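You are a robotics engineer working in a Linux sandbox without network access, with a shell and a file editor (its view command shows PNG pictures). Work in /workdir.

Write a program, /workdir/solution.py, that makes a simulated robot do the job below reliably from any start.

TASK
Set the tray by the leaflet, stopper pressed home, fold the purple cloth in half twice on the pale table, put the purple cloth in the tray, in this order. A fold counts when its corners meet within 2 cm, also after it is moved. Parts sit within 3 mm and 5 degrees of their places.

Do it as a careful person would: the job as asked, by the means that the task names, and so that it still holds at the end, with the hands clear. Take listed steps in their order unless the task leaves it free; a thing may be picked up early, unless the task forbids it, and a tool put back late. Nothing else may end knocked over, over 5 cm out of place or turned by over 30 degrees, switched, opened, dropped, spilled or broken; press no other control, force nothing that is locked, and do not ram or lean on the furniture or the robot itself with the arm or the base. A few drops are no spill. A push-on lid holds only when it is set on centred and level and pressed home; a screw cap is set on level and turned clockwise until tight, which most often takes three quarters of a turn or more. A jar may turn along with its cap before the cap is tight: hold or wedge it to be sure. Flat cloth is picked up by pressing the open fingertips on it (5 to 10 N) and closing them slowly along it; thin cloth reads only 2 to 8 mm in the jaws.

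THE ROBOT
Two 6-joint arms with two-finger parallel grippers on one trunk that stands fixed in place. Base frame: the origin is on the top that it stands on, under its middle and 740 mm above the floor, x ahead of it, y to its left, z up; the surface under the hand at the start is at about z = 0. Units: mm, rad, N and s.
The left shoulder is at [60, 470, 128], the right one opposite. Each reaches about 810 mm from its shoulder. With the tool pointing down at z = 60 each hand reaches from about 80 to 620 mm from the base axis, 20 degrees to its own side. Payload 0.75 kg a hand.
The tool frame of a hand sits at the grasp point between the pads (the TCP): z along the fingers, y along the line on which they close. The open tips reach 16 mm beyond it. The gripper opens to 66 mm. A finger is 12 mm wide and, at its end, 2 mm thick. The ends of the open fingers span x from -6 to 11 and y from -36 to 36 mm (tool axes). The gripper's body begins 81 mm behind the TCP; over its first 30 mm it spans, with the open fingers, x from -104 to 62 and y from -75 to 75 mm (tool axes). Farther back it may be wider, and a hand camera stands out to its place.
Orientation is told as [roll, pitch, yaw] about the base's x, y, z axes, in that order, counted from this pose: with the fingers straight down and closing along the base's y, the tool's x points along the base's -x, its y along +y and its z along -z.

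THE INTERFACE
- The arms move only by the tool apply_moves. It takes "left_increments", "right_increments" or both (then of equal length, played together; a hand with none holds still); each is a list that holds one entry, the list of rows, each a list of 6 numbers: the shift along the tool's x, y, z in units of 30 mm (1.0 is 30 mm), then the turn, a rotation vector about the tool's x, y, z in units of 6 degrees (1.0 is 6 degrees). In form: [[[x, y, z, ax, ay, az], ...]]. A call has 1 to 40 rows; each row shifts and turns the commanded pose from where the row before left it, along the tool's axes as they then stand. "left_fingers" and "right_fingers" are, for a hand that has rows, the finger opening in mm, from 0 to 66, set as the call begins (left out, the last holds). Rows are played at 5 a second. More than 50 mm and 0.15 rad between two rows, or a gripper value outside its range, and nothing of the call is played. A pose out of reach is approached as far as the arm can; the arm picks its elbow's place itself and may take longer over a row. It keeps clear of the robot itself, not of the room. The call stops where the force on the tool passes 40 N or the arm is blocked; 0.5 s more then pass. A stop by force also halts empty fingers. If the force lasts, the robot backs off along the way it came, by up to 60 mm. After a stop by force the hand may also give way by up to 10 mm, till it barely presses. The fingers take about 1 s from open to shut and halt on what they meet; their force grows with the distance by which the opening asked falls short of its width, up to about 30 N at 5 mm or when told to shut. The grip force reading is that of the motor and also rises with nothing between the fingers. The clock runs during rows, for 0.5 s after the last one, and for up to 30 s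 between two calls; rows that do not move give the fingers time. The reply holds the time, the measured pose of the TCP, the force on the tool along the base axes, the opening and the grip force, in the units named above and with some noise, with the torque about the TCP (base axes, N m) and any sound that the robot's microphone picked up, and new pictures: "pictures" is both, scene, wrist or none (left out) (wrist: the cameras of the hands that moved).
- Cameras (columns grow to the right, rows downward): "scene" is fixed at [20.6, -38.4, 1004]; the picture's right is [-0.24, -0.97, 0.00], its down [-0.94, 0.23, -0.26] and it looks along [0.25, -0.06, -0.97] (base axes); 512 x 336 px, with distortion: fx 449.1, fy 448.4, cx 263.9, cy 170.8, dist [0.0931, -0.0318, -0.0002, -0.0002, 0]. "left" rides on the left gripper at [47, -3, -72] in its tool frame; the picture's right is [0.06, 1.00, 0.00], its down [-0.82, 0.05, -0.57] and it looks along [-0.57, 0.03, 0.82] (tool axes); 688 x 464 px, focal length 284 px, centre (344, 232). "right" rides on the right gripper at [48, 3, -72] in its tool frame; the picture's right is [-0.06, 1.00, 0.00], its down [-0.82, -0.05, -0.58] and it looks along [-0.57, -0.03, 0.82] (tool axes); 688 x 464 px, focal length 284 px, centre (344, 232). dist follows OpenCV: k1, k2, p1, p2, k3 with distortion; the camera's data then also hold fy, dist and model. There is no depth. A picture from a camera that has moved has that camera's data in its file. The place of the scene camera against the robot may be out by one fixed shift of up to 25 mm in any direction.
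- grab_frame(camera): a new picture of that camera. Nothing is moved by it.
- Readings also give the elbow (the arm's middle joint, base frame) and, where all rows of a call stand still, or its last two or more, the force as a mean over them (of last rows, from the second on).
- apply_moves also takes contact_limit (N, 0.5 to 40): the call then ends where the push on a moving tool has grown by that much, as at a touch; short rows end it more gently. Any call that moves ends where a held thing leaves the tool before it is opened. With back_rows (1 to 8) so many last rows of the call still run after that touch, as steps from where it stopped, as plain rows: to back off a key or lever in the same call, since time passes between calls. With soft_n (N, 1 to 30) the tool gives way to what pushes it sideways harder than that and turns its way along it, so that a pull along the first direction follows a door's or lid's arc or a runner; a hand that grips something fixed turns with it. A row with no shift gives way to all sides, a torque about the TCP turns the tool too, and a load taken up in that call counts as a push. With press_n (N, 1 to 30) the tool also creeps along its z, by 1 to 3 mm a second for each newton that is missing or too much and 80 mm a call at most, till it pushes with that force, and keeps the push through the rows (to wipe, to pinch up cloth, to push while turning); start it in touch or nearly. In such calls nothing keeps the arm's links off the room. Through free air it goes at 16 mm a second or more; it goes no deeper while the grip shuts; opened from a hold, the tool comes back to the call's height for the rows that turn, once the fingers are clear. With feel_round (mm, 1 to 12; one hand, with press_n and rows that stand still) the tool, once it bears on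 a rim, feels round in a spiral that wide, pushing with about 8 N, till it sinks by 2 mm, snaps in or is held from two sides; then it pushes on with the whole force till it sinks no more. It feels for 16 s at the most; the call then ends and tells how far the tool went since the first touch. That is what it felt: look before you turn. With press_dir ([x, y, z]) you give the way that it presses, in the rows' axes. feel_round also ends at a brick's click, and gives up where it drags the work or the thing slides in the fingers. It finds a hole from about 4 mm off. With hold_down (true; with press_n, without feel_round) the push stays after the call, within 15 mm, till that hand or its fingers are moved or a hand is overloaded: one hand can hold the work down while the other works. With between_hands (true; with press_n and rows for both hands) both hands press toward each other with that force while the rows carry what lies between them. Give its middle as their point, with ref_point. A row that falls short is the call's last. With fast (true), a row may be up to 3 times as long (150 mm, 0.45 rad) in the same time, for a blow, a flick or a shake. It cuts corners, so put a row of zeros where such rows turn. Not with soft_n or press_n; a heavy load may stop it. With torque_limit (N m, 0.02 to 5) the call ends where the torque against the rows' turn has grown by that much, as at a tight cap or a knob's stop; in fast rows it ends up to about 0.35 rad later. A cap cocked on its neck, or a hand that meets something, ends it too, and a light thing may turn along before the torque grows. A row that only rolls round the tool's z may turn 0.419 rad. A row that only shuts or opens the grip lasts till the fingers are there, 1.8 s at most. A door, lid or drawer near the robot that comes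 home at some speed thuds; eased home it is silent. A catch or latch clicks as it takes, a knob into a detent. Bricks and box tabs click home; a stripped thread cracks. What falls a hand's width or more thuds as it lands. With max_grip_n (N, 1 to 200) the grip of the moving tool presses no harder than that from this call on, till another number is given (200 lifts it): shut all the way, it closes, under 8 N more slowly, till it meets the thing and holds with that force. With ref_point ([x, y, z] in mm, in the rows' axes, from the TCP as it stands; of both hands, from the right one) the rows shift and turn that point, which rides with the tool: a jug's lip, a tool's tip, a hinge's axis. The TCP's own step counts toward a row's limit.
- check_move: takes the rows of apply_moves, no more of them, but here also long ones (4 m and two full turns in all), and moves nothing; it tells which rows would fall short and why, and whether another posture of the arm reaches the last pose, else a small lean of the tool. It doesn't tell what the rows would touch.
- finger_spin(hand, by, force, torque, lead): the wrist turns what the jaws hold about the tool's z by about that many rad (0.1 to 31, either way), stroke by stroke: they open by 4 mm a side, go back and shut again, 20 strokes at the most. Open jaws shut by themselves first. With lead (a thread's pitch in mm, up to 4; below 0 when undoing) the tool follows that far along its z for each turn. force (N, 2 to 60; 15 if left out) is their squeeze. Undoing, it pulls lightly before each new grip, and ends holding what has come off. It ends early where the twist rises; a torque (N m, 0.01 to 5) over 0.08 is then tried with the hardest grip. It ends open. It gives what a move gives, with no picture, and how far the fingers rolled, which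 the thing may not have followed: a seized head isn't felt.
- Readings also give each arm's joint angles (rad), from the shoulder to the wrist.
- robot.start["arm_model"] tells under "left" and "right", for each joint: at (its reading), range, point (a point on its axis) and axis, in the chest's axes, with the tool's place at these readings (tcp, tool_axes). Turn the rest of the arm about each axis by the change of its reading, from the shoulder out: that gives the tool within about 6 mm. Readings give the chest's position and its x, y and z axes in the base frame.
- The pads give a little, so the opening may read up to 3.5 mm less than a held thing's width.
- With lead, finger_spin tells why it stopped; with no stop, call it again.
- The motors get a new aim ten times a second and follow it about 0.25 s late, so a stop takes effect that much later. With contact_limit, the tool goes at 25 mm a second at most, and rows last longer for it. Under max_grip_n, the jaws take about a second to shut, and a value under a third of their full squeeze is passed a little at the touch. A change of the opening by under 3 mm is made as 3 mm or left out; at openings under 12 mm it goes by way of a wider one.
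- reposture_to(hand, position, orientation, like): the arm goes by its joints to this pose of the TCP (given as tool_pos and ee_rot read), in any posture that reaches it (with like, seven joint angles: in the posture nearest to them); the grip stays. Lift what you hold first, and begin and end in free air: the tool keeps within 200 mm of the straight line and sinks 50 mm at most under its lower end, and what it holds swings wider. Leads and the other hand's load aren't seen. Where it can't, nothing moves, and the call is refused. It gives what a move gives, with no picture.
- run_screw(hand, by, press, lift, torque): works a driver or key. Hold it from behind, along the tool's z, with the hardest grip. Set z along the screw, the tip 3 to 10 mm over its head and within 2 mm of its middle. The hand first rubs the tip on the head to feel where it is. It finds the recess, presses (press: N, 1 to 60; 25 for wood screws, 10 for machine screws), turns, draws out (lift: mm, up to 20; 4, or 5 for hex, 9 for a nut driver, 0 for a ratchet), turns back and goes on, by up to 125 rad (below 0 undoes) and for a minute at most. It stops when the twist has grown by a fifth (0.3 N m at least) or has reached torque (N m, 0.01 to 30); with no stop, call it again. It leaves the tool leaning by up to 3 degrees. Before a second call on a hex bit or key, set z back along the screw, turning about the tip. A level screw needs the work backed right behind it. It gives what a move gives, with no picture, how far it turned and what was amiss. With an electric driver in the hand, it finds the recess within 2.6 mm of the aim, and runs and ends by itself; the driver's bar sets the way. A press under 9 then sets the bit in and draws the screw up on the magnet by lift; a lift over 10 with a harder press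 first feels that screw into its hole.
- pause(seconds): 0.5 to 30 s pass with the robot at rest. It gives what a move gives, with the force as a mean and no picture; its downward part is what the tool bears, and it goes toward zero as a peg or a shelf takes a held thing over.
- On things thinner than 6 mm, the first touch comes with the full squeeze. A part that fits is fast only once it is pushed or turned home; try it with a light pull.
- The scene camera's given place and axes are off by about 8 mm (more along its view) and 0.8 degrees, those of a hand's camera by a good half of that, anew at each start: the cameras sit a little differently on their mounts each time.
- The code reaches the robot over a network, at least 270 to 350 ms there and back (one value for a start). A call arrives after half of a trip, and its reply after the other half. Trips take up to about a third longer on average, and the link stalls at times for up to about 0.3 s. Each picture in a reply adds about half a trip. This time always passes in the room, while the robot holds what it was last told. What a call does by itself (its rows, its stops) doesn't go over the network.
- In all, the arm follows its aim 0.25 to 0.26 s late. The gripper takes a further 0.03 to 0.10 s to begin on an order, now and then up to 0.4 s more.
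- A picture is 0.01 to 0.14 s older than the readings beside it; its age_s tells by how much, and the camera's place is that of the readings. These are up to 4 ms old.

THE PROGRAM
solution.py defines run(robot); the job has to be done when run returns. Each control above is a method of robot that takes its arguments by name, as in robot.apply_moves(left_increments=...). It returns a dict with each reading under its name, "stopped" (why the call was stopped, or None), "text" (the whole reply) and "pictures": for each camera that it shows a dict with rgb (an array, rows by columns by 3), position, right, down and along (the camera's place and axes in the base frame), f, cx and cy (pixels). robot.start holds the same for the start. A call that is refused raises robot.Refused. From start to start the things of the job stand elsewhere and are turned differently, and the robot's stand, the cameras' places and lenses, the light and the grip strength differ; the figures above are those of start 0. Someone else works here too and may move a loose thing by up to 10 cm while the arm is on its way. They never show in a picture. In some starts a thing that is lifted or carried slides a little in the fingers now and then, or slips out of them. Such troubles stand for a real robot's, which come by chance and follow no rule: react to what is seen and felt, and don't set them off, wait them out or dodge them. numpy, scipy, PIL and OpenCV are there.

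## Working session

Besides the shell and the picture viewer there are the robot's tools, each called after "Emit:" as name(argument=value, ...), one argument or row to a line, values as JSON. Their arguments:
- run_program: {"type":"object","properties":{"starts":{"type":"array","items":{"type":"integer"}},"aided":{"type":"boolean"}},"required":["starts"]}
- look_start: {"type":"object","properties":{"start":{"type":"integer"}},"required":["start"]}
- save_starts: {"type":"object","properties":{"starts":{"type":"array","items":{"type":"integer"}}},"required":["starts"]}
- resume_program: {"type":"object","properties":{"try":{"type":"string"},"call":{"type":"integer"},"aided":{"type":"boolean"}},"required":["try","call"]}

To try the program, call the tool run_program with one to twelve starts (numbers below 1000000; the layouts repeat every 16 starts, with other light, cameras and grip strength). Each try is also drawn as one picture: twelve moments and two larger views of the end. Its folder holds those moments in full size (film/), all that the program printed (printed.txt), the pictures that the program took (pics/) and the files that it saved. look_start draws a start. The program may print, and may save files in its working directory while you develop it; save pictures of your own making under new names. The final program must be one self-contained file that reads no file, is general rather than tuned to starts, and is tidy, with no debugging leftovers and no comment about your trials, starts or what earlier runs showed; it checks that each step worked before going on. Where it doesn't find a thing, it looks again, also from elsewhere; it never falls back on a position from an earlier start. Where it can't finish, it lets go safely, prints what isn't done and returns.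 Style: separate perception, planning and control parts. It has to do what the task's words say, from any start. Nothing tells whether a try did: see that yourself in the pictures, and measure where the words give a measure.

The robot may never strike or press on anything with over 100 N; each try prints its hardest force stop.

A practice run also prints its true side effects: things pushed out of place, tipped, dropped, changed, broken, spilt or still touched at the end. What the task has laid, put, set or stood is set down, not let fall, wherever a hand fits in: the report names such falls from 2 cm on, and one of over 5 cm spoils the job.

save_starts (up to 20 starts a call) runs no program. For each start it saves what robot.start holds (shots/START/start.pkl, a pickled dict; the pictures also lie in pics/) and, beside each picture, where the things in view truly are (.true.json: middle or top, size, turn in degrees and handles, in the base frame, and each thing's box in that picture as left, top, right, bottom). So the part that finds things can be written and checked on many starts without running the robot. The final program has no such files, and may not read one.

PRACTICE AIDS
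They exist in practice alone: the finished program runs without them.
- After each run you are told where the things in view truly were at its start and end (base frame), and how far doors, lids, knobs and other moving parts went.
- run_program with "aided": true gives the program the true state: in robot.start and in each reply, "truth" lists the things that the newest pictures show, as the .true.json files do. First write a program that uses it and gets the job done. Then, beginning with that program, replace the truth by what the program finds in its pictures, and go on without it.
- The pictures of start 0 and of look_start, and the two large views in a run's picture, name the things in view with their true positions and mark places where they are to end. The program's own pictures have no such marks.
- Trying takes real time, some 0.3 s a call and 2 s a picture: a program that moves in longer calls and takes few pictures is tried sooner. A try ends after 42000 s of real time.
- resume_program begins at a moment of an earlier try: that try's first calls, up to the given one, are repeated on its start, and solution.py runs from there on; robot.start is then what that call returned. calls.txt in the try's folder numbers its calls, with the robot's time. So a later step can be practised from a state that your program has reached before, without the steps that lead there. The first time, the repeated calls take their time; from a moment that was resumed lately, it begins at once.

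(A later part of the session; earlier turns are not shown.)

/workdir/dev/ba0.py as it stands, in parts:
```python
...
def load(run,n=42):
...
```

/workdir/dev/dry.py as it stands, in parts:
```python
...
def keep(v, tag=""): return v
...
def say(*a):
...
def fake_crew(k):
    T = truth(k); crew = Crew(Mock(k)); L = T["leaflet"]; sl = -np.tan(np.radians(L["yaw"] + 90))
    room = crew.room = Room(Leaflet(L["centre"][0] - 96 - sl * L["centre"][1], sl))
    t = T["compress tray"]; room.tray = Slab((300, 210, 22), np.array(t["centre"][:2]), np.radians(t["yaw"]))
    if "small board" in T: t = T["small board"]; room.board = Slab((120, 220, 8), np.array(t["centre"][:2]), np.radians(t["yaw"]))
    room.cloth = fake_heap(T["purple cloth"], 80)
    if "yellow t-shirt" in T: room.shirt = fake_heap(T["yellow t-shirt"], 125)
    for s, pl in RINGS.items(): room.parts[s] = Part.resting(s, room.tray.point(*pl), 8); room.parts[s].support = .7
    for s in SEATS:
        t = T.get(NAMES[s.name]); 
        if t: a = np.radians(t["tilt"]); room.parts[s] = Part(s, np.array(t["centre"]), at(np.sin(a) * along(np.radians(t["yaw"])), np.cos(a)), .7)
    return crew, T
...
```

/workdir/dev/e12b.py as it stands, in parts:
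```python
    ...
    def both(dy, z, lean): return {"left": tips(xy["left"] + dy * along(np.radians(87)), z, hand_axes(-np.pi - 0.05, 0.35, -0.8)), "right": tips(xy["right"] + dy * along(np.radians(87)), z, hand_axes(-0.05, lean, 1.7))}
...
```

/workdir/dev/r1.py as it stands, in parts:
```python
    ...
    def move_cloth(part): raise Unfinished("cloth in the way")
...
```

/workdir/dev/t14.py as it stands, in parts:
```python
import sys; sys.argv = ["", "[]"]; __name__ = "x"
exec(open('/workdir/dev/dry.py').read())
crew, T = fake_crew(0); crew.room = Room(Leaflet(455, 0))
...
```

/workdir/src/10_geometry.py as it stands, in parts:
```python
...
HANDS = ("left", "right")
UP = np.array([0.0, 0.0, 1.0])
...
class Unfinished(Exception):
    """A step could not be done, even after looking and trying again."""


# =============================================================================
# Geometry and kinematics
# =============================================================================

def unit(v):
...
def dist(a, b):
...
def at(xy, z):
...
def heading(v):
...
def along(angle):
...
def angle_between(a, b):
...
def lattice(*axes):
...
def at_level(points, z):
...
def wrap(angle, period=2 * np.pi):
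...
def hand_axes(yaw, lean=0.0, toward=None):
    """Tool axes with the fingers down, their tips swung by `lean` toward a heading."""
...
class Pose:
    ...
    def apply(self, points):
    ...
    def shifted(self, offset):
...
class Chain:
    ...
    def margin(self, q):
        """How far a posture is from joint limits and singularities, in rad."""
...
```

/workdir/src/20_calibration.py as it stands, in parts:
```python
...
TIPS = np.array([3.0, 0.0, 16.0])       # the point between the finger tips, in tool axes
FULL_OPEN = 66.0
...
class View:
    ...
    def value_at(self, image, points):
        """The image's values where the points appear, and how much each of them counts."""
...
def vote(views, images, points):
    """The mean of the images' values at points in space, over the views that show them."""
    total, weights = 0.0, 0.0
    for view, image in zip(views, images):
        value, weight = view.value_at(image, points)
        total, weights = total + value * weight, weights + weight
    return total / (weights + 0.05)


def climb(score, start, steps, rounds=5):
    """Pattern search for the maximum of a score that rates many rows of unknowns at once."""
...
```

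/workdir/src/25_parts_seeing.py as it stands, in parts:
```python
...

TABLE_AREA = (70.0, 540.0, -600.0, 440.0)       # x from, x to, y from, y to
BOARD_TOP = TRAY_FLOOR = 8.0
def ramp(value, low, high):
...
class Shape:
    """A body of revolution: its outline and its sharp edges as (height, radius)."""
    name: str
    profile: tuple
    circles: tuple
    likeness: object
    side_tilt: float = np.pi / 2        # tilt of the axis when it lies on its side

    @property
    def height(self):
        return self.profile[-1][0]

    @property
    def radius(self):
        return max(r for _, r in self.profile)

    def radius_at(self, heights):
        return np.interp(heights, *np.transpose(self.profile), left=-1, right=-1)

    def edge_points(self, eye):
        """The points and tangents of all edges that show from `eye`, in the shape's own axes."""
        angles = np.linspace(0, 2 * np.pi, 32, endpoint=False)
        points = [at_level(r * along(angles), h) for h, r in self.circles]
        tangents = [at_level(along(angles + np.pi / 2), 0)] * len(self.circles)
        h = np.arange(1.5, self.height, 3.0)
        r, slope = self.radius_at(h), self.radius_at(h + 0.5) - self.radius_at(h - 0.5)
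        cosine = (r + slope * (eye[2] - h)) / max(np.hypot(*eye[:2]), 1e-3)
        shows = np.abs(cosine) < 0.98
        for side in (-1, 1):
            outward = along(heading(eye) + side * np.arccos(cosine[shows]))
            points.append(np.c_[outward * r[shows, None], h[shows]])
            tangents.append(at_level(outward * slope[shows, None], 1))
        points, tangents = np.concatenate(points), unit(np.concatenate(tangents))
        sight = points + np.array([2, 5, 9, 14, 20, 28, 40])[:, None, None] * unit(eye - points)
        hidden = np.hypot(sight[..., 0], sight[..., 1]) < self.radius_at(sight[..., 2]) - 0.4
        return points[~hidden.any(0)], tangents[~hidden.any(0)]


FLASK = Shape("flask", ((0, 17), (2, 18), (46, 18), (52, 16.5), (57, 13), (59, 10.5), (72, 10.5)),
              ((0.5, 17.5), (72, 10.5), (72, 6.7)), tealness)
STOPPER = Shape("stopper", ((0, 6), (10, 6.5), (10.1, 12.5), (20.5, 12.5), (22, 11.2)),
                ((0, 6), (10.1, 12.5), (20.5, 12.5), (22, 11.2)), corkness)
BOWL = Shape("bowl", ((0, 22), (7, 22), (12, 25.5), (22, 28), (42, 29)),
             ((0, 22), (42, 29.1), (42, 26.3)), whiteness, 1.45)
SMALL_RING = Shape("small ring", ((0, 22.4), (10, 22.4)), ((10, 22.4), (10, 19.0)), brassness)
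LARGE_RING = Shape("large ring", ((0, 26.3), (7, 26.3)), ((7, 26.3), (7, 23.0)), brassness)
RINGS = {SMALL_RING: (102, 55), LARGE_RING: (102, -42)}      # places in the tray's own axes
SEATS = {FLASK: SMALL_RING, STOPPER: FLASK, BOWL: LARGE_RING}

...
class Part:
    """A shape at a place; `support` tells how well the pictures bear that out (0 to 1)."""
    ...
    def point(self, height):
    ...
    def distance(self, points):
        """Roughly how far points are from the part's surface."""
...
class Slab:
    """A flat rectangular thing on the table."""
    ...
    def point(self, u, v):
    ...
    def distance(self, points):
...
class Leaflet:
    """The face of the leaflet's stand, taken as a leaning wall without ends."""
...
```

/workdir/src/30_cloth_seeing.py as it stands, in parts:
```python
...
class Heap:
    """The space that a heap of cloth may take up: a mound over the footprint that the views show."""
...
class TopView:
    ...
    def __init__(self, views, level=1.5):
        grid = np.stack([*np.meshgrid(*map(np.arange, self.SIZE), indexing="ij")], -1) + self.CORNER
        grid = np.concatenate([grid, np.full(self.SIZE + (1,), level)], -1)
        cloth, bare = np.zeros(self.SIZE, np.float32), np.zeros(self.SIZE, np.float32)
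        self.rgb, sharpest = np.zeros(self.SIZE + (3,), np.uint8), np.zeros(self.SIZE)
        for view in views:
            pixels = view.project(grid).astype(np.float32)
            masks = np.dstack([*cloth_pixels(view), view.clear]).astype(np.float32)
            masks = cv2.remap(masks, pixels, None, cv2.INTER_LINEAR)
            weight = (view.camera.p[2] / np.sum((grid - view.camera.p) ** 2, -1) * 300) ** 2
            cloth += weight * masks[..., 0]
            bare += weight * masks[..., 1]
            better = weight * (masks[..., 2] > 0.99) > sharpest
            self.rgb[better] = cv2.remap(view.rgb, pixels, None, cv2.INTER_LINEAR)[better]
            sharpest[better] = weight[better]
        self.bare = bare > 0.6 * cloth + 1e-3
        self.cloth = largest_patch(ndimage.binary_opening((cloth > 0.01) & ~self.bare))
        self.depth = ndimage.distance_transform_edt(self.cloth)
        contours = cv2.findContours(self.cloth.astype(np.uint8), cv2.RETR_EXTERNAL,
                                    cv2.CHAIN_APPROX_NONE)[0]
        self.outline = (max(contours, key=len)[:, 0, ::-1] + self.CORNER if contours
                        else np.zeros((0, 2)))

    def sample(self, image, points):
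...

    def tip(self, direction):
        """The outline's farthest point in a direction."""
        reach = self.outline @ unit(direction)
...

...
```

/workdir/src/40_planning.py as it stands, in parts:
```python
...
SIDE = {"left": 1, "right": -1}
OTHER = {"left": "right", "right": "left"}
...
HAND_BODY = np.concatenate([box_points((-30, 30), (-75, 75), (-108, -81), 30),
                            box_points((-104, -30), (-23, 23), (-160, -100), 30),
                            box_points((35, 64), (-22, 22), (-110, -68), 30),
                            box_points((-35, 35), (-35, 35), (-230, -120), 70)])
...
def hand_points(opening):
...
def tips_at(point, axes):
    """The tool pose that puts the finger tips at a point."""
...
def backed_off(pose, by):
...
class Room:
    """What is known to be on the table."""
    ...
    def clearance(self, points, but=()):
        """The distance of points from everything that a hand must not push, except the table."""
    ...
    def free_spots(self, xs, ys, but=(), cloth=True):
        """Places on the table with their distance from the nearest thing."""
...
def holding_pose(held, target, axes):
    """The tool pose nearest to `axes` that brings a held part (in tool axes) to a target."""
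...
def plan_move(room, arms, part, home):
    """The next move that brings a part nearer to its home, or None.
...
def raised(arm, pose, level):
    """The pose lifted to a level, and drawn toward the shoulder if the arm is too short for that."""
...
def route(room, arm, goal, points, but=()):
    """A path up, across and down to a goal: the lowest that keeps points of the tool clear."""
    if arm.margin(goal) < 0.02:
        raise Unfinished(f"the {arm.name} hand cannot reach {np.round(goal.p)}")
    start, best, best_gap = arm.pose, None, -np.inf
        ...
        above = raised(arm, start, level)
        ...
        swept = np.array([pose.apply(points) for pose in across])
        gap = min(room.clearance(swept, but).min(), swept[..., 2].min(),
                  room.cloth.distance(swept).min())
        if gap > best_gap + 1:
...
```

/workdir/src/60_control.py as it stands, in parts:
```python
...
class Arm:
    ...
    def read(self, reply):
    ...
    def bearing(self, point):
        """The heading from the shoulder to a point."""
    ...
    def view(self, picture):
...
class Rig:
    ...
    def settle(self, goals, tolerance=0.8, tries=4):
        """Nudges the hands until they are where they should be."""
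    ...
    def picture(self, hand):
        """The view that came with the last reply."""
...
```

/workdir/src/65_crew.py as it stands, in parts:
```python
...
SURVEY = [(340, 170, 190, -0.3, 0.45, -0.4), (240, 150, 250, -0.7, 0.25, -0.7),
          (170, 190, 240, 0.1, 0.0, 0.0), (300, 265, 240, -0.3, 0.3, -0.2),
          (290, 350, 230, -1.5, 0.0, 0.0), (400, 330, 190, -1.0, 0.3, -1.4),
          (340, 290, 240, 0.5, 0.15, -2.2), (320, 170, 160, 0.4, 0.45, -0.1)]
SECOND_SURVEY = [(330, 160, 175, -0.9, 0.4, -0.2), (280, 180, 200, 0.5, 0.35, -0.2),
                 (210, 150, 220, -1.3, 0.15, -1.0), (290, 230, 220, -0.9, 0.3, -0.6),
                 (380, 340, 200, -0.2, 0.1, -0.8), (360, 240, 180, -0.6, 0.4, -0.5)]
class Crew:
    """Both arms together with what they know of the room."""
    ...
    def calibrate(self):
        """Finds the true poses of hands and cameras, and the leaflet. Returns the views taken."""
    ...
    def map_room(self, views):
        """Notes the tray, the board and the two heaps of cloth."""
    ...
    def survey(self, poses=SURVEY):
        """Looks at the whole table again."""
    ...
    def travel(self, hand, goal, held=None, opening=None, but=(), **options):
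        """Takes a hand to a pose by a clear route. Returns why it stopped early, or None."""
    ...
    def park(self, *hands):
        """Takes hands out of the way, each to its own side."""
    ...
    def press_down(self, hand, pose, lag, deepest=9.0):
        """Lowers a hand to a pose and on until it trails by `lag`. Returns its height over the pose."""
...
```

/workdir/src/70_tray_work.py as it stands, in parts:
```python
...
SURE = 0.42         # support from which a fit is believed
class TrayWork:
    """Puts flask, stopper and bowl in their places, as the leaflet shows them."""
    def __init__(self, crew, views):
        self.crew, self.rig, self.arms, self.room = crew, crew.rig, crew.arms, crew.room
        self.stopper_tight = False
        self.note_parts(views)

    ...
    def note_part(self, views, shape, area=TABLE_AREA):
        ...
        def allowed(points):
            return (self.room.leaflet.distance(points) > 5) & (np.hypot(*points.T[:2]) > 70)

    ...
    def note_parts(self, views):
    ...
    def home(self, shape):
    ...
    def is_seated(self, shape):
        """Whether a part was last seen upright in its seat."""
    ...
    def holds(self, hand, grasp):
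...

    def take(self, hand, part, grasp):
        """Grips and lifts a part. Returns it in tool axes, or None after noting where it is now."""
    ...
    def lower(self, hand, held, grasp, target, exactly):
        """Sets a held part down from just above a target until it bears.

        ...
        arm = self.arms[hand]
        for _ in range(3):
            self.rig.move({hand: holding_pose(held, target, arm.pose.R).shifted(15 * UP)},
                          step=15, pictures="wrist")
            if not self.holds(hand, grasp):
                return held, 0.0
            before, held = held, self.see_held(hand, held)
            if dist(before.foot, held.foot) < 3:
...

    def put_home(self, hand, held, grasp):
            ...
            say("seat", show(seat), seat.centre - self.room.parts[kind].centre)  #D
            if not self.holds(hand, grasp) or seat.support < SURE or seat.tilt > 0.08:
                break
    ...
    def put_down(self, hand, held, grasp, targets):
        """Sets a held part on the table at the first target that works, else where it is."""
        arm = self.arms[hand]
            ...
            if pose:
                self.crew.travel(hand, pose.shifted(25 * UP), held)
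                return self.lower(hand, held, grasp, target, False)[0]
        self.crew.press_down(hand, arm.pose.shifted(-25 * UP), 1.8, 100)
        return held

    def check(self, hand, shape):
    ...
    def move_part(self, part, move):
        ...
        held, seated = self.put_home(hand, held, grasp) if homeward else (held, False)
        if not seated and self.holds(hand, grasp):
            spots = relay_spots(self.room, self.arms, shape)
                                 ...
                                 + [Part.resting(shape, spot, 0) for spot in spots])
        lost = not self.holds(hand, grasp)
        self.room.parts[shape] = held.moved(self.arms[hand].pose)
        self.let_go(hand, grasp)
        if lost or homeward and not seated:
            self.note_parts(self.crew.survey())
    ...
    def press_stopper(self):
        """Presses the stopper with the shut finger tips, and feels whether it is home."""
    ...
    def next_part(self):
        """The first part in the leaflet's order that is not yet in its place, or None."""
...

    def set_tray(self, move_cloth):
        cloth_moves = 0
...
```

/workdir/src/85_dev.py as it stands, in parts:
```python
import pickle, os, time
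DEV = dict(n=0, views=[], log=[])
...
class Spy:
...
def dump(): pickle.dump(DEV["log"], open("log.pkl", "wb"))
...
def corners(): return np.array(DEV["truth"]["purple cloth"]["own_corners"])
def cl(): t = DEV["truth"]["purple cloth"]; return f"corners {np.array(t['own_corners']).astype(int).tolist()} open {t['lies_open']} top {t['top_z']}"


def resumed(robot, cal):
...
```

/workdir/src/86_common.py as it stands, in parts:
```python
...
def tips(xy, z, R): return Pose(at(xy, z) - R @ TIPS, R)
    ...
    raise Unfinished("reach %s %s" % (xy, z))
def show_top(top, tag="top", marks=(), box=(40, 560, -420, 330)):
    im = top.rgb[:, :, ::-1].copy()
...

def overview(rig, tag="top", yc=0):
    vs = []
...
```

View /workdir/v/a.png

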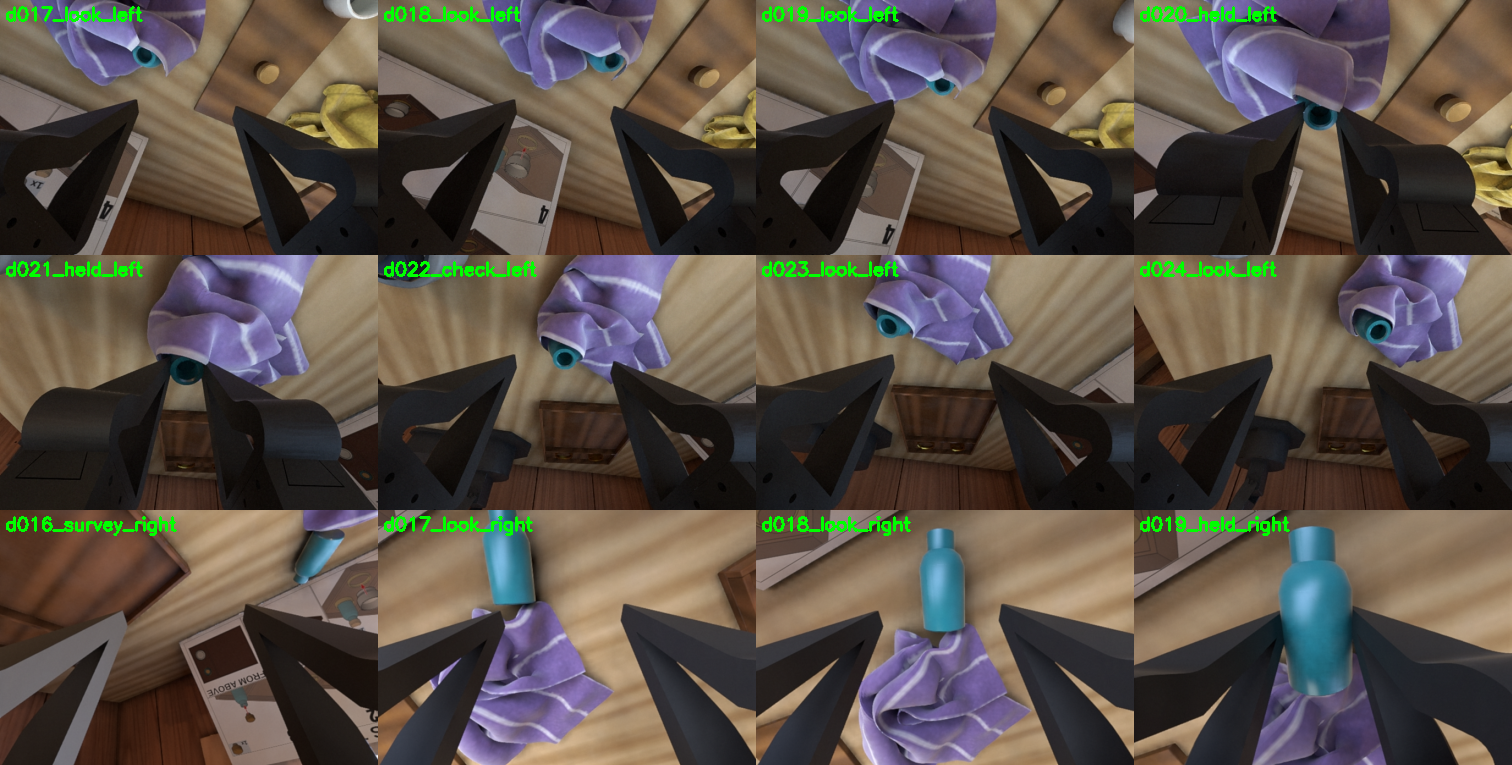

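```bash
cd /workdir && python3 - <<'E'
p='/workdir/src/10_geometry.py'; s=open(p).read()
s=s.replace('''trying again."""

''','''trying again."""


class Setback(Unfinished):
    """One attempt has failed; another may succeed."""

''',1)
open(p,'w').write(s)
for f in ('40_planning','60_control'):
    p=f'/workdir/src/{f}.py'; s=open(p).read(); open(p,'w').write(s.replace('raise Unfinished(f"the {','raise Setback(f"the {'))
p='/workdir/src/20_calibration.py'; s=open(p).read()
s=s.replace("    total, weights = 0.0, 0.0\n    for view, image in zip(views, images):\n        value, weight = view.value_at(image, points)","    total = weights = np.zeros(points.shape[:-1])\n    for view, image in zip(views, images):\n        value, weight = view.value_at(image, points)")
open(p,'w').write(s)
p='/workdir/src/25_parts_seeing.py'; s=open(p).read()
s=s.replace("TABLE_AREA = (70.0,","TABLE_AREA = (30.0,")
open(p,'w').write(s)
p='/workdir/src/70_tray_work.py'; s=open(p).read()
s=s.replace("np.hypot(*points.T[:2]) > 70","np.hypot(*points.T[:2]) > 58")
s=s.replace('''                self.crew.travel(hand, pose.shifted(25 * UP), held)
                return self.lower(hand, held, grasp, target, False)[0]
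        self.crew.press_down(hand, arm.pose.shifted(-25 * UP), 1.8, 100)
        return held
''','''                self.crew.travel(hand, pose.shifted(25 * UP), held)
                return self.lower(hand, held, grasp, target, False)[0]
        raise Setback(f"there is no room to put the {held.shape.name} down")
''').replace("at the first target that works, else where it is.","at the first target that the arm can reach.")
s=s.replace('''        for _ in range(3):
            self.rig.move({hand: holding_pose(held, target, arm.pose.R).shifted(15 * UP)},
                          step=15, pictures="wrist")
            if not self.holds(hand, grasp):
                return held, 0.0
            before, held''','''        for _ in range(3):
            self.keep_holding(hand, grasp)
            self.rig.move({hand: holding_pose(held, target, arm.pose.R).shifted(15 * UP)},
                          step=15, pictures="wrist")
            self.keep_holding(hand, grasp)
            before, held''')
s=s.replace('''    def take(self''','''    def keep_holding(self, hand, grasp):
        if not self.holds(hand, grasp):
            raise Setback("a part has slipped out of the fingers")

    def take(self''')
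s=s.replace('''            if not self.holds(hand, grasp) or seat.support''','''            self.keep_holding(hand, grasp)
            if seat.support''')
s=s.replace('''        if not seated and self.holds(hand, grasp):''','''        if not seated:''').replace('''        lost = not self.holds(hand, grasp)
''','').replace("if lost or homeward and not seated:","if homeward and not seated:")
i=s.index("    def set_tray(")
s=s[:i]+'''    def under_cloth(self, part, move):
        """Whether the cloth hides a part, lies on it or is in the way of the fingers."""
        if not part:
            return True
        rim = part.centre[:2] + (part.shape.radius + 6) * along(np.linspace(0, 2 * np.pi, 16))
        around = np.mean(self.room.cloth.distance(at_level(rim, 3)) < 2)
        return around > 0.5 or around > 0 and (not move or move.grasp.in_cloth or part.support < SURE)

    def advance(self, shape, move_cloth):
        """Does the next thing that a part needs."""
        if self.is_seated(shape):
            return self.press_stopper()
        part = self.room.parts.get(shape)
        move = part and plan_move(self.room, self.arms, part, self.home(shape))
        say("plan", shape.name, move and (move.hand, move.merit, move.grasp.width, move.grasp.in_cloth, move.grasp.pose.yaw, move.grasp.pose.R[:, 2], move.target.centre, move.target.tilt))  #D
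        if not part and not self.looked_twice:
            self.looked_twice = True
            self.note_parts(self.crew.survey(SECOND_SURVEY))
        elif self.under_cloth(part, move) and self.cloth_moves < 4:
            self.cloth_moves, self.looked_twice = self.cloth_moves + 1, False
            move_cloth(part)
            self.note_parts(self.crew.survey())
        elif move:
            self.move_part(part, move)
        else:
            raise Setback(f"the {shape.name} cannot be " + ("taken" if part else "found"))

    def set_tray(self, move_cloth):
        """Works through the leaflet. `move_cloth` takes the cloth off a part."""
        for attempt in range(36):
            shape = self.next_part()
            if shape is None:
                return
            try:
                self.advance(shape, move_cloth)
            except Setback as setback:
                say("SETBACK", setback)  #D
                self.crew.put_everything_down()
                self.note_parts(self.crew.survey((SURVEY, SECOND_SURVEY)[attempt % 2]))
        raise Unfinished(f"the {shape.name} is not in its place")


'''.replace("except Setback as setback:","except Setback:").replace('say("SETBACK", setback)','say("SETBACK", sys.exc_info()[1])')
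s=s.replace("        self.stopper_tight = False\n        self.note","        self.stopper_tight = self.looked_twice = False\n        self.cloth_moves = 0\n        self.note")
open(p,'w').write(s)
p='/workdir/src/85_dev.py'; s=open(p).read()
s=s.replace("import pickle, os, time","import pickle, os, time, sys")
s=s.replace('''def cl(): t = DEV["truth"]["purple cloth"]; return f"corners {np.array(t['own_corners']).astype(int).tolist()} open {t['lies_open']} top {t['top_z']}"''','''def cl():
    t = (DEV.get("truth") or {}).get("purple cloth")
    return t and "cloth " + " ".join("(%d %d %d)" % tuple(c) for c in t['own_corners']) + f" open {t['lies_open']} top {t['top_z']:.0f}"''')
open(p,'w').write(s)
p='/workdir/src/65_crew.py'; s=open(p).read()
s=s.rstrip("\n")+'''

    def put_everything_down(self):
        """Lowers whatever the hands hold until it bears, lets go and draws back."""
        holding = [hand for hand, arm in self.arms.items() if arm.grip > 8 and arm.opening > 0.8]
        for hand in holding:
            arm = self.arms[hand]
            while arm.tips[2] > 6:
                goal = raised(arm, arm.pose.shifted(-min(arm.tips[2] - 3, 12) * UP), 0)
                if arm.margin(goal) < 0.02 or self.rig.move({hand: goal}, step=6, touching=True):
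                    break
                if arm.pose.p[2] - goal.p[2] > 4:
                    break
            self.rig.fingers({hand: min(arm.opening + 25, FULL_OPEN)})
        for hand, arm in self.arms.items():
            if arm.tips[2] < 100:
                self.rig.move({hand: raised(arm, backed_off(arm.pose, 25), 110)}, step=15)


'''
open(p,'w').write(s)

p='/workdir/src/30_cloth_seeing.py'; s=open(p).read()
i=s.index("    def tip(self")
s=s[:i]+'''    @property
    def middle(self):
        return np.argwhere(self.cloth).mean(0) + self.CORNER

    def tip(self, direction, near=None, radius=45):
        """The outline's farthest point in a direction, if need be of those near a place."""
        points = self.outline
        if near is not None:
            points = points[np.linalg.norm(points - near, axis=1) < radius]
        if not len(points):
            raise Setback("the cloth is not where it should be")
        reach = points @ unit(direction)
        return points[reach > reach.max() - 1.0].mean(0)

    def inward(self, point, radius=40):
        """The heading from a point of the outline into the cloth."""
        spots = np.argwhere(self.cloth) + self.CORNER - point
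        return heading(spots[np.linalg.norm(spots, axis=1) < radius].mean(0))

    def edge(self, start, direction):
        """The last point of the cloth on a line from `start`."""
        line = start + np.arange(0, 260, 0.5)[:, None] * unit(direction)
        inside = np.flatnonzero(self.sample(self.depth, line) > 0.5)
        if not len(inside):
            raise Setback("the cloth is not where it should be")
        return line[inside[-1]]

    def pinch_spot(self, target, yaw, span, margin=5.0):
        """The place nearest to `target` where both open finger tips bear on cloth."""
        offsets = lattice(np.arange(-70, 71), np.arange(-70, 71))
        spots = target + offsets[np.argsort(np.linalg.norm(offsets, axis=1))]
        for aside in (-1, 0, 1):
            foot = aside * (span / 2 + 1) * along(yaw + np.pi / 2)
            spots = spots[self.sample(self.depth, spots + foot) >= margin]
        if not len(spots):
            raise Setback("there is no place to pinch the cloth")
        return spots[0]

    def rectangle(self, size):
        """The rectangle of a given size that runs along the most of the outline."""
        points = self.outline[::3]

        def score(rows, width):
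            local = np.einsum("nmi,nji->nmj", points - rows[:, None, :2],
                              along(rows[:, 2:] + np.array([0, np.pi / 2])))
            beyond = (np.abs(local) - np.array(size) / 2).max(-1)
            return (np.exp(-(beyond / width) ** 2) - 2 * ramp(beyond, width, 4 * width)).mean(1)

        shifts = np.arange(-40, 41, 10)
        rows = lattice(*(c + shifts for c in self.middle), np.radians(np.arange(-45, 45, 5)))
        best = rows[np.argmax(score(rows, 8))]
        for width in (6, 3):
            best, support = climb(lambda rows: score(rows, width), best, [3, 3, 0.02], 4)
        return Slab((*size, 0), best[:2], best[2], support)


'''
s=s.replace('''        self.outline = (max(contours, key=len)[:, 0, ::-1] + self.CORNER if contours
                        else np.zeros((0, 2)))
''','''        if not contours:
            raise Setback("the cloth cannot be seen")
        self.outline = max(contours, key=len)[:, 0, ::-1] + self.CORNER
''')
open(p,'w').write(s)
p='/workdir/src/86_common.py'; s=open(p).read()
i=s.index("def show_top"); j=s.index("def overview")
open(p,'w').write(s[i:j])
E
cat > src/45_cloth_planning.py <<'E'
# =============================================================================
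# Planning: the cloth
# =============================================================================

CLOTH = 290.0       # the cloth's side


def work_centre(room):
    """The middle of the free stretch of table on which the cloth is spread."""
    border = Slab((CLOTH, CLOTH, 0), np.zeros(2), 0.0)
    border = np.array([border.point(u, v) for u, v in lattice(*[np.linspace(-0.5, 0.5, 7) * CLOTH] * 2)])
    centres = lattice([min(275.0, room.leaflet.foot - 195)], np.arange(-140.0, 80.0, 5.0))
    points = at_level(centres[:, None] + border, 5)
    gaps = np.minimum(room.tray.distance(points), room.board.distance(points) + 10).min(1)
    return centres[np.argmax(np.minimum(gaps, 45) - 0.1 * np.abs(centres[:, 1]))]


def leaning(arm, point, yaw, least=0.0):
    """The tool pose with the tips at a point that leans no more than the arm's reach asks for."""
    for lean in np.arange(least, 1.5, 0.05):
        pose = tips_at(point, hand_axes(yaw, lean, arm.bearing(point)))
        if arm.margin(pose) > 0.12:
            return pose
    for lean in np.arange(0.1, 0.7, 0.05):
        pose = tips_at(point, hand_axes(yaw, -lean, arm.bearing(point)))
        if arm.margin(pose) > 0.08:
            return pose
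    raise Setback(f"the {arm.name} hand cannot reach {np.round(point)}")


def pinch_pose(room, arm, xy, line, prefer=None):
    """The pose for a pinch at xy with the tool's x along a line, of the two ways round the better.

    Returns it with its yaw.
    """
    prefer = arm.bearing(xy) if prefer is None else prefer
    nearest = prefer + wrap(line - prefer, np.pi)
    for yaw in (nearest, nearest - np.pi * np.sign(nearest - arm.bearing(xy))):
        for lean in np.arange(0.0, 0.9, 0.05):
            pose = tips_at(at(xy, 0), hand_axes(yaw, lean, yaw + np.pi * (np.cos(yaw - arm.bearing(xy)) < 0)))
            if (min(arm.margin(pose), arm.margin(pose.shifted(70 * UP))) > 0.1
                    and room.clearance(pose.apply(HAND_BODY)).min() > 10):
                return pose, yaw
    raise Setback(f"the {arm.name} hand cannot pinch at {np.round(xy)}")


def laying_path(start, end, length, height):
    """Points for laying down what hangs `length` below the tips: it lands at `start` and trails."""
    shares = np.linspace(0, 1, 7)
    return [at(start, length + 20)] + [at(start + share * (end - start),
                                          length - 12 + share * (height - length + 12)) for share in shares]


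E
cat > src/75_cloth_work.py <<'E'
# =============================================================================
# Control: the cloth
# =============================================================================

@dataclass
class Hold:
    """A hand's pinch on the cloth."""
    yaw: float          # of the hand when it pinched
    body: float         # heading from the pinch into the cloth at that time
    span: float         # the opening from which it closed

    def yaw_for(self, body):
        """The hand's yaw at which the cloth leaves the pinch toward a heading."""
        return self.yaw + wrap(body - self.body)


class ClothWork:
    """Spreads the cloth, folds it twice and lays it in the tray."""

    def __init__(self, crew):
        self.crew, self.rig, self.arms, self.room = crew, crew.rig, crew.arms, crew.room
        self.holds = {}

    @property
    def centre(self):
        return work_centre(self.room)

    # ---- looking -------------------------------------------------------------

    def overview(self, tag="top"):
        """The cloth from above, from four places over the work area."""
        views, (x, y) = [], self.centre
        self.rise(HANDS)
        for ahead in (-70, 60):
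            self.rig.move({hand: Pose(np.array([x + ahead, y + 150 * side, 245]),
                                      hand_axes(-side * np.pi / 2, 0.08)) for hand, side in SIDE.items()},
                          fingers=dict.fromkeys(HANDS, FULL_OPEN), rest=2, pictures="wrist")
            views += [self.rig.picture(hand) for hand in HANDS]
        top = TopView(views)
        [keep(v, tag) for v in views]; show_top(top, "T" + tag); say("overview", tag, top.cloth.sum() / CLOTH ** 2, cl())  #D
        return top

    def close_view(self, hand, xy, yaw, height=120):
        """The cloth round a place, from one hand."""
        pose = leaning(self.arms[hand], at(xy - 25 * along(yaw), height), yaw)
        self.rig.move({hand: route(self.room, self.arms[hand], pose, hand_points(FULL_OPEN))},
                      fingers={hand: FULL_OPEN}, rest=2, pictures="wrist")
        return TopView([keep(self.rig.picture(hand), "close")])

    # ---- handling ------------------------------------------------------------

    def rise(self, hands, level=110):
        low = {hand: raised(self.arms[hand], self.arms[hand].pose, level) for hand in hands
               if self.arms[hand].pose.p[2] < level - 10}
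        if low:
            self.rig.move(low)

    def touch_down(self, poses, span, lag=2.0):
        """Presses open finger tips on the cloth. Returns the poses that are then commanded."""
        def lifted(heights):
            return {hand: pose.shifted(heights[hand] * UP) for hand, pose in poses.items()}

        self.rig.move({hand: route(self.room, self.arms[hand], pose, hand_points(span))
                       for hand, pose in lifted(dict.fromkeys(poses, 60)).items()},
                      fingers=dict.fromkeys(poses, span))
        self.rig.move(lifted(dict.fromkeys(poses, 25)))
        self.rig.settle(lifted(dict.fromkeys(poses, 25)), 1.0, 2)
        depths = dict.fromkeys(poses, -1.5)
        for _ in range(3):
            self.rig.move(lifted(depths), step=10, touching=True)
            heights = {hand: self.arms[hand].tips[2] for hand in poses}
            if all(heights[hand] - depths[hand] > lag for hand in poses):
                break
            depths = {hand: min(depths[hand], heights[hand] - lag - 1.2) for hand in poses}
        return lifted(depths)

    def pinch(self, poses, span):
        """Pinches the cloth up with one hand or both. Returns the hands that hold it."""
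        self.touch_down(poses, span)
        t0 = DEV["clock"]; down = [(self.arms[h].tips - poses[h].apply(TIPS), self.arms[h].force[2]) for h in poses]  #D
        self.rig.fingers(dict.fromkeys(poses, 0), rows=2)
        first = [self.arms[h].opening for h in poses]  #D
        self.rig.move({hand: pose.shifted(10 * UP) for hand, pose in poses.items()}, step=8, rest=4,
                      fingers=dict.fromkeys(poses, 0))
        say("pinch", list(poses), span, down, DEV["clock"] - t0, first, [self.arms[h].opening for h in poses])  #D
        return [hand for hand in poses if self.arms[hand].opening > 0.8]

    def take(self, hand, xy, body, aim, prefer=None):
        """Pinches the cloth near xy; `aim` gives the exact place from a close view and the span."""
        arm = self.arms[hand]
        for span in (40, 44, 50, 56):
            yaw = pinch_pose(self.room, arm, xy, body, prefer)[1]
            top = self.close_view(hand, xy, yaw)
            xy = aim(top, span)
            show_top(top, "aim", [xy], box=(max(0, int(xy[0]) - 90), max(0, int(xy[0]) - 90) + 180, int(xy[1]) - 90, int(xy[1]) + 90))  #D
            pose, yaw = pinch_pose(self.room, arm, xy, body, yaw)
            if self.pinch({hand: pose}, span):
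                self.holds[hand] = Hold(yaw, body, span)
                return
        raise Setback("the cloth cannot be pinched up")

    def take_tip(self, hand, tip, body, prefer=None):
        """Pinches a corner across the line that halves it."""
        self.take(hand, tip + 25 * along(body), body,
                  lambda top, span: top.pinch_spot(top.tip(-along(body), tip), body, span), prefer)

    def carry(self, paths, bodies, step=20, rest=1):
        """Moves the pinches through points; the cloth is to leave them toward the given headings."""
        poses = {}
        for hand, points in paths.items():
            yaw = self.holds[hand].yaw_for(bodies[hand])
            poses[hand] = [leaning(self.arms[hand], point, yaw) for point in points]
        stop = self.rig.move(poses, step=step, rest=rest)
        if stop or any(self.arms[hand].opening < 0.8 for hand in paths):
            raise Setback("the cloth has slipped out of the fingers")

    def release(self, hands, press=True):
        """Lets go. With the tips on the table, opening them smooths the pinch out again."""
        if press:
            self.rig.move({hand: tips_at(at(self.arms[hand].tips, 0.0), self.arms[hand].pose.R)
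                           for hand in hands}, step=8, touching=True)
        self.rig.fingers({hand: self.holds.pop(hand).span for hand in hands}, rows=2)
        self.rig.move({hand: backed_off(self.arms[hand].pose, 70) for hand in hands}, step=20)

    # ---- spreading -----------------------------------------------------------

    def stretch_out(self, hand):
        """Lifts the cloth by one pinch and lays it out in a line toward that hand's side."""
        side, (x, y), tips = SIDE[hand], self.centre, self.arms[hand].tips
        body = {hand: -side * np.pi / 2}
        start, end = np.array([x - 30, y - side * 110]), np.array([x - 30, y + side * 300])
        self.carry({hand: [at(tips, 120), at((x - 30, y), 420)]}, body, 30, 4)
        self.carry({hand: laying_path(start, end, 385, 50)}, body, 25)
        return end - side * np.array([0, 380])

    def find_diagonal(self, top):
        """Hand over hand, until one hand holds a corner and the opposite one lies free."""
        hand = "left" if top.middle[1] > self.centre[1] - 40 else "right"
        tip = top.tip((0, SIDE[hand]))
        body = top.inward(tip, 60)
        for _ in range(5):
            self.crew.park(OTHER[hand])
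            self.take_tip(hand, tip, body)
            if OTHER[hand] in self.holds:
                self.release([OTHER[hand]], False)
            guess, grip = self.stretch_out(hand), self.arms[hand].tips
            top = self.close_view(OTHER[hand], guess + (0, SIDE[hand] * 90), SIDE[hand] * np.pi / 2, 200)
            tip = top.tip((0, -SIDE[hand]))
            body, length = top.inward(tip, 60), dist(tip, grip[:2]) + 0.5 * grip[2]
            show_top(top, "Tline", [tip]); say("line", hand, length, cl())  #D
            if length > 355:
                return hand, tip, top
            self.release([hand], False)
            hand = OTHER[hand]
        raise Setback("no corner of the cloth can be found")

    def find_side(self, hand, tip, top):
        """From a corner in one hand and its opposite on the table, gets the next corner in the other."""
        other, side, (x, y) = OTHER[hand], SIDE[hand], self.centre
        diagonal = unit(self.arms[hand].tips[:2] - tip)
        offsets = top.outline - tip
        ring = offsets[np.abs(np.linalg.norm(offsets, axis=1) - 90) < 1.5]
        hem = max(ring, key=lambda offset: angle_between(offset, diagonal))
        body = heading(hem) + np.pi / 2 * np.sign(wrap(heading(diagonal) - heading(hem)))
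        self.take(other, tip + hem, body, lambda top, span: top.pinch_spot(tip + hem, body, span, 7), 0.0)
        half = dist(self.arms[hand].tips, self.arms[other].tips) / 2
        bodies = {hand: -side * 1.9, other: body}
        self.lay_with_both(half, 235, 100, x + 125, 30, bodies)
        self.release([other], False)
        top = self.close_view(other, np.array([x - 70, y]), side * 0.6, 200)
        tip = top.tip((-1, 0))
        show_top(top, "Tpair", [tip]); say("pair", cl())  #D
        self.take_tip(other, tip, top.inward(tip, 60))

    def lay_with_both(self, half, length, start, end, height, bodies):
        """Lifts the cloth between both hands and lays it along x, from `start` to `end`."""
        x, y = self.centre
        paths = {hand: [at((x, y + side * half), length + 35)] for hand, side in SIDE.items()}
        gap = dist(self.arms["left"].tips, self.arms["right"].tips)
        if gap < 2 * half - 10:
            middle = (self.arms["left"].tips + self.arms["right"].tips) / 2
            for hand in HANDS:
                paths[hand].insert(0, at(self.arms[hand].tips, 100))
        self.carry(paths, bodies, 25, 4)
        say("hung", cl())  #D
        self.carry({hand: laying_path(np.array([start, y + side * half]), np.array([end, y + side * half]),
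                                      length, height) for hand, side in SIDE.items()}, bodies)

    def lay_flat(self, way, half=122):
        """Lays the cloth down by two neighbouring corners, moving ahead (way = 1) or back (-1)."""
        x = self.centre[0]
        start = max(x - 200, 75) if way > 0 else min(x + 210, self.room.leaflet.foot - 20)
        bodies = {hand: -side * (np.pi / 2 + way * np.pi / 4) for hand, side in SIDE.items()}
        self.lay_with_both(half, 272, start, x + way * 127, 8, bodies)
        self.release(HANDS)

    def lay_again(self, top, way):
        """Takes the two corners on one side of the cloth and lays it down again by them."""
        for hand, side in SIDE.items():
            tip = top.tip((way, side))
            self.take_tip(hand, tip, -side * (np.pi / 2 + way * np.pi / 4))
        self.lay_flat(way, min(dist(self.arms["left"].tips, self.arms["right"].tips) / 2 + 8, 126))

    def move_off(self, part):
        """Lifts the heap off a part, or just away if the part is unknown, and lowers it elsewhere."""
        room, heap = self.room, self.room.cloth
        if not len(heap.base):
            raise Setback("the cloth cannot be seen")
        near = heap.base.mean(0) if part is None else part.centre[:2]
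        spots = heap.base[(heap.distance(at_level(heap.base, 28)) < 2)
                          & (room.clearance(at_level(heap.base, 30)) > 28)]
        xy = min(spots if len(spots) else heap.base, key=lambda spot: dist(spot, near))
        hand = "left" if xy[1] > -10 else "right"
        self.crew.park(OTHER[hand])
        line = heading(near - xy)
        for span in (40, 50):
            pose, yaw = pinch_pose(room, self.arms[hand], xy, line)
            if self.pinch({hand: pose}, span):
                break
        else:
            raise Setback("the cloth cannot be pinched up")
        self.holds[hand] = Hold(yaw, line, span)
        places, gaps = room.free_spots((250, 400), (-140, 80), cloth=False)
        gaps = np.minimum(gaps, np.linalg.norm(places - near, axis=1) - 30)
        place = places[np.argmax(np.minimum(gaps, 130) + 0.15 * places[:, 0])]
        self.carry({hand: [at(xy, 160), at(xy, 340), at(place, 370)]}, {hand: line}, 20, 3)
        self.carry({hand: [at(place, 200), at(place, 55)]}, {hand: line})
        self.release([hand], False)


E
cat > dev/c2.py <<'E'
def run(robot):
    robot = Spy(robot); crew = Crew(robot); views = crew.calibrate(); crew.map_room(views)
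    work, cw = TrayWork(crew, views), ClothWork(crew)
    work.set_tray(cw.move_off); say("TRAY SET", cw.centre); pickle.dump(room_state(crew), open("room.pkl", "wb"))
    crew.park(*HANDS); crew.room.cloth = None
    top = cw.overview("start")
    cw.find_side(*cw.find_diagonal(top)); cw.lay_flat(-1)
    top = cw.overview("lay1"); cw.lay_again(top, 1)
    top = cw.overview("lay2"); cw.lay_again(top, -1)
    top = cw.overview("lay3")
E
cat >> src/85_dev.py <<'E'
def room_state(crew):
    r = crew.room
    return dict(leaflet=(r.leaflet.foot, r.leaflet.slant), tray=(r.tray.size, r.tray.centre, r.tray.yaw), board=(r.board.size, r.board.centre, r.board.yaw), shirt=r.shirt.tree.data, parts={s.name: (p.centre, p.axis, p.support) for s, p in r.parts.items()})
def resumed_crew(robot, run):
    crew = Crew.__new__(Crew); crew.rig = resumed(robot, run); crew.arms = crew.rig.arms; d = pickle.load(open(f"/workdir/runs/{run}/room.pkl", "rb"))
    shirt = Heap.__new__(Heap); shirt.tree = cKDTree(d["shirt"])
    crew.room = Room(Leaflet(*d["leaflet"]), Slab(*d["tray"]), Slab(*d["board"]), shirt, None, {s: Part(s, *d["parts"][s.name]) for s in [*SEATS, *RINGS]})
    return crew
E
python3 - <<'E'
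p='/workdir/src/40_planning.py'; s=open(p).read()
s=s.replace('''        gap = min(room.clearance(swept, but).min(), swept[..., 2].min(),
                  room.cloth.distance(swept).min())''','''        soft = room.cloth.distance(swept) if room.cloth else swept[..., 2] - 45
        gap = min(room.clearance(swept, but).min(), swept[..., 2].min(), soft.min())''')
open(p,'w').write(s)
E
cat > dev/dryc.py <<'E'
import sys; __name__ = "x"
exec(open('/workdir/dev/dry.py').read())
def show_top(*a, **k): pass
_TV = TopView
def fake_top(poly):
    t = _TV.__new__(_TV); m = np.zeros(_TV.SIZE, np.uint8); cv2.fillPoly(m, [(np.array(poly) - _TV.CORNER)[:, ::-1].astype(np.int32)], 1)
    t.cloth = m > 0; t.depth = ndimage.distance_transform_edt(t.cloth); t.outline = max(cv2.findContours(m, 0, 1)[0], key=len)[:, 0, ::-1] + _TV.CORNER; return t
POLY = [None]
def TopView(views, level=0): return fake_top(POLY[0])
DEV["clock"] = 0
def wrapm(name, after):
    f = getattr(ClothWork, name)
    def g(s, *a, **k): r = f(s, *a, **k); after(s, *a, **k); return r
    setattr(ClothWork, name, g)
def a1(s, h): p = s.arms[h].tips[:2]; d = SIDE[h]; POLY[0] = p + np.array([(0, 0), (RNG.choice([70, 30]), -200 * d), (0, -365 * d), (-50, -200 * d)])
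def a2(s, half, length, start, end, height, bodies):
    y = s.centre[1]; w = np.sign(end - start)
    POLY[0] = [(end, y + half), (end - 230, y), (end, y - half)] if length < 250 else [(end + 15 * w, y + 142), (end - 275 * w, y + 142), (end - 275 * w, y - 142), (end + 15 * w, y - 142)]
wrapm("stretch_out", a1); wrapm("lay_with_both", a2); RNG = np.random.default_rng(1)
def hands_gap(crew):
    a, b = (crew.arms[h].pose.apply(hand_points(crew.arms[h].opening)) for h in HANDS); return cKDTree(a).query(b)[0].min()
def watch(crew):
    send = crew.rig._send; worst = [999, 999]
    def f(rows, fingers=None, **o):
        n = len(next(iter(rows.values())))
        for k in range(n):
            r = send({h: v[k:k + 1] for h, v in rows.items()}, fingers, **o)
            if k % 2 == 0 or k == n - 1:
                g = hands_gap(crew), min(crew.room.clearance(a.pose.apply(hand_points(a.opening))).min() for a in crew.arms.values())
                for i in (0, 1):
                    if g[i] < worst[i]: worst[i] = round(g[i]); worst.append((i, [q.name for q in traceback.extract_stack()][2:-2]))
        return r
    crew.rig._send = f; return worst
def ready(k):
    crew, T = fake_crew(k); w = TrayWork.__new__(TrayWork); w.room = crew.room
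    for s in SEATS: crew.room.parts[s] = w.home(s)
    POLY[0] = np.array(T["purple cloth"]["corners"])[:, :2]; crew.park(*HANDS); crew.room.cloth = None; return crew
def each(job):
  for k in eval(sys.argv[1]):
    try:
        crew = ready(k); worst = watch(crew); cw = ClothWork(crew); job(cw)
        print(k, "ok", cw.centre, crew.rig.robot.rows, worst[:2], [[w[1] for w in worst[2:] if w[0] == i][-1] for i in (0, 1) if worst[i] < (25, 5)[i]])
    except Exception as e: print(k, "EXC", repr(e), [f.name + ":" + str(f.lineno) for f in traceback.extract_tb(e.__traceback__)][2:])
E
cat > dev/dc1.py <<'E'
exec(open('/workdir/dev/dryc.py').read())
def job(cw):
    top = cw.overview("start"); cw.find_side(*cw.find_diagonal(top)); cw.lay_flat(-1)
    top = cw.overview("lay1"); cw.lay_again(top, 1)
    top = cw.overview("lay2"); cw.lay_again(top, -1)
each(job)
E
timeout 500 python3 dev/dc1.py "range(16)" q
```

```text
0 ok [275. -35.] 1024 [26, -13] [['job', 'lay_again', 'lay_flat', 'g', 'lay_with_both', 'carry']]
1 ok [275.  -5.] 1020 [24, 5] [['job', 'lay_flat', 'g', 'lay_with_both', 'carry']]
2 ok [275.  -5.] 1020 [24, 5] [['job', 'lay_flat', 'g', 'lay_with_both', 'carry']]
3 ok [275. -10.] 1018 [24, 1] [['job', 'lay_flat', 'g', 'lay_with_both', 'carry'], ['job', 'lay_again', 'lay_flat', 'g', 'lay_with_both', 'carry']]
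4 ok [275. -50.] 1025 [26, -27] [['job', 'lay_again', 'lay_flat', 'g', 'lay_with_both', 'carry']]
5 ok [275. -55.] 1022 [26, -23] [['job', 'lay_again', 'lay_flat', 'g', 'lay_with_both', 'carry']]
6 ok [275.   5.] 1014 [24, 5] [['job', 'lay_flat', 'g', 'lay_with_both', 'carry']]
7 ok [275.  20.] 1013 [24, -7] [['job', 'lay_flat', 'g', 'lay_with_both', 'carry'], ['job', 'lay_again', 'lay_flat', 'g', 'lay_with_both', 'carry']]
8 ok [275.   0.] 982 [24, 10] [['job', 'lay_flat', 'g', 'lay_with_both', 'carry']]
9 ok [275.  20.] 1043 [24, -7] [['job', 'lay_flat', 'g', 'lay_with_both', 'carry'], ['job', 'lay_again', 'lay_flat', 'g', 'lay_with_both', 'carry']]
10 ok [275. -10.] 1020 [24, 1] [['job', 'lay_flat', 'g', 'lay_with_both', 'carry'], ['job', 'lay_again', 'lay_flat', 'g', 'lay_with_both', 'carry']]
11 ok [275.  10.] 1028 [24, 1] [['job', 'lay_flat', 'g', 'lay_with_both', 'carry'], ['job', 'lay_again', 'lay_flat', 'g', 'lay_with_both', 'carry']]
12 ok [275. -60.] 1032 [27, -18] [['job', 'lay_again', 'lay_flat', 'g', 'lay_with_both', 'carry']]
13 ok [275.   0.] 972 [24, 10] [['job', 'lay_flat', 'g', 'lay_with_both', 'carry']]
14 ok [270.6 -10. ] 1010 [24, 1] [['job', 'lay_flat', 'g', 'lay_with_both', 'carry'], ['job', 'lay_again', 'lay_flat', 'g', 'lay_with_both', 'carry']]
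15 ok [275. -10.] 1019 [24, 1] [['job', 'lay_flat', 'g', 'lay_with_both', 'carry'], ['job', 'lay_again', 'lay_flat', 'g', 'lay_with_both', 'carry']]
```

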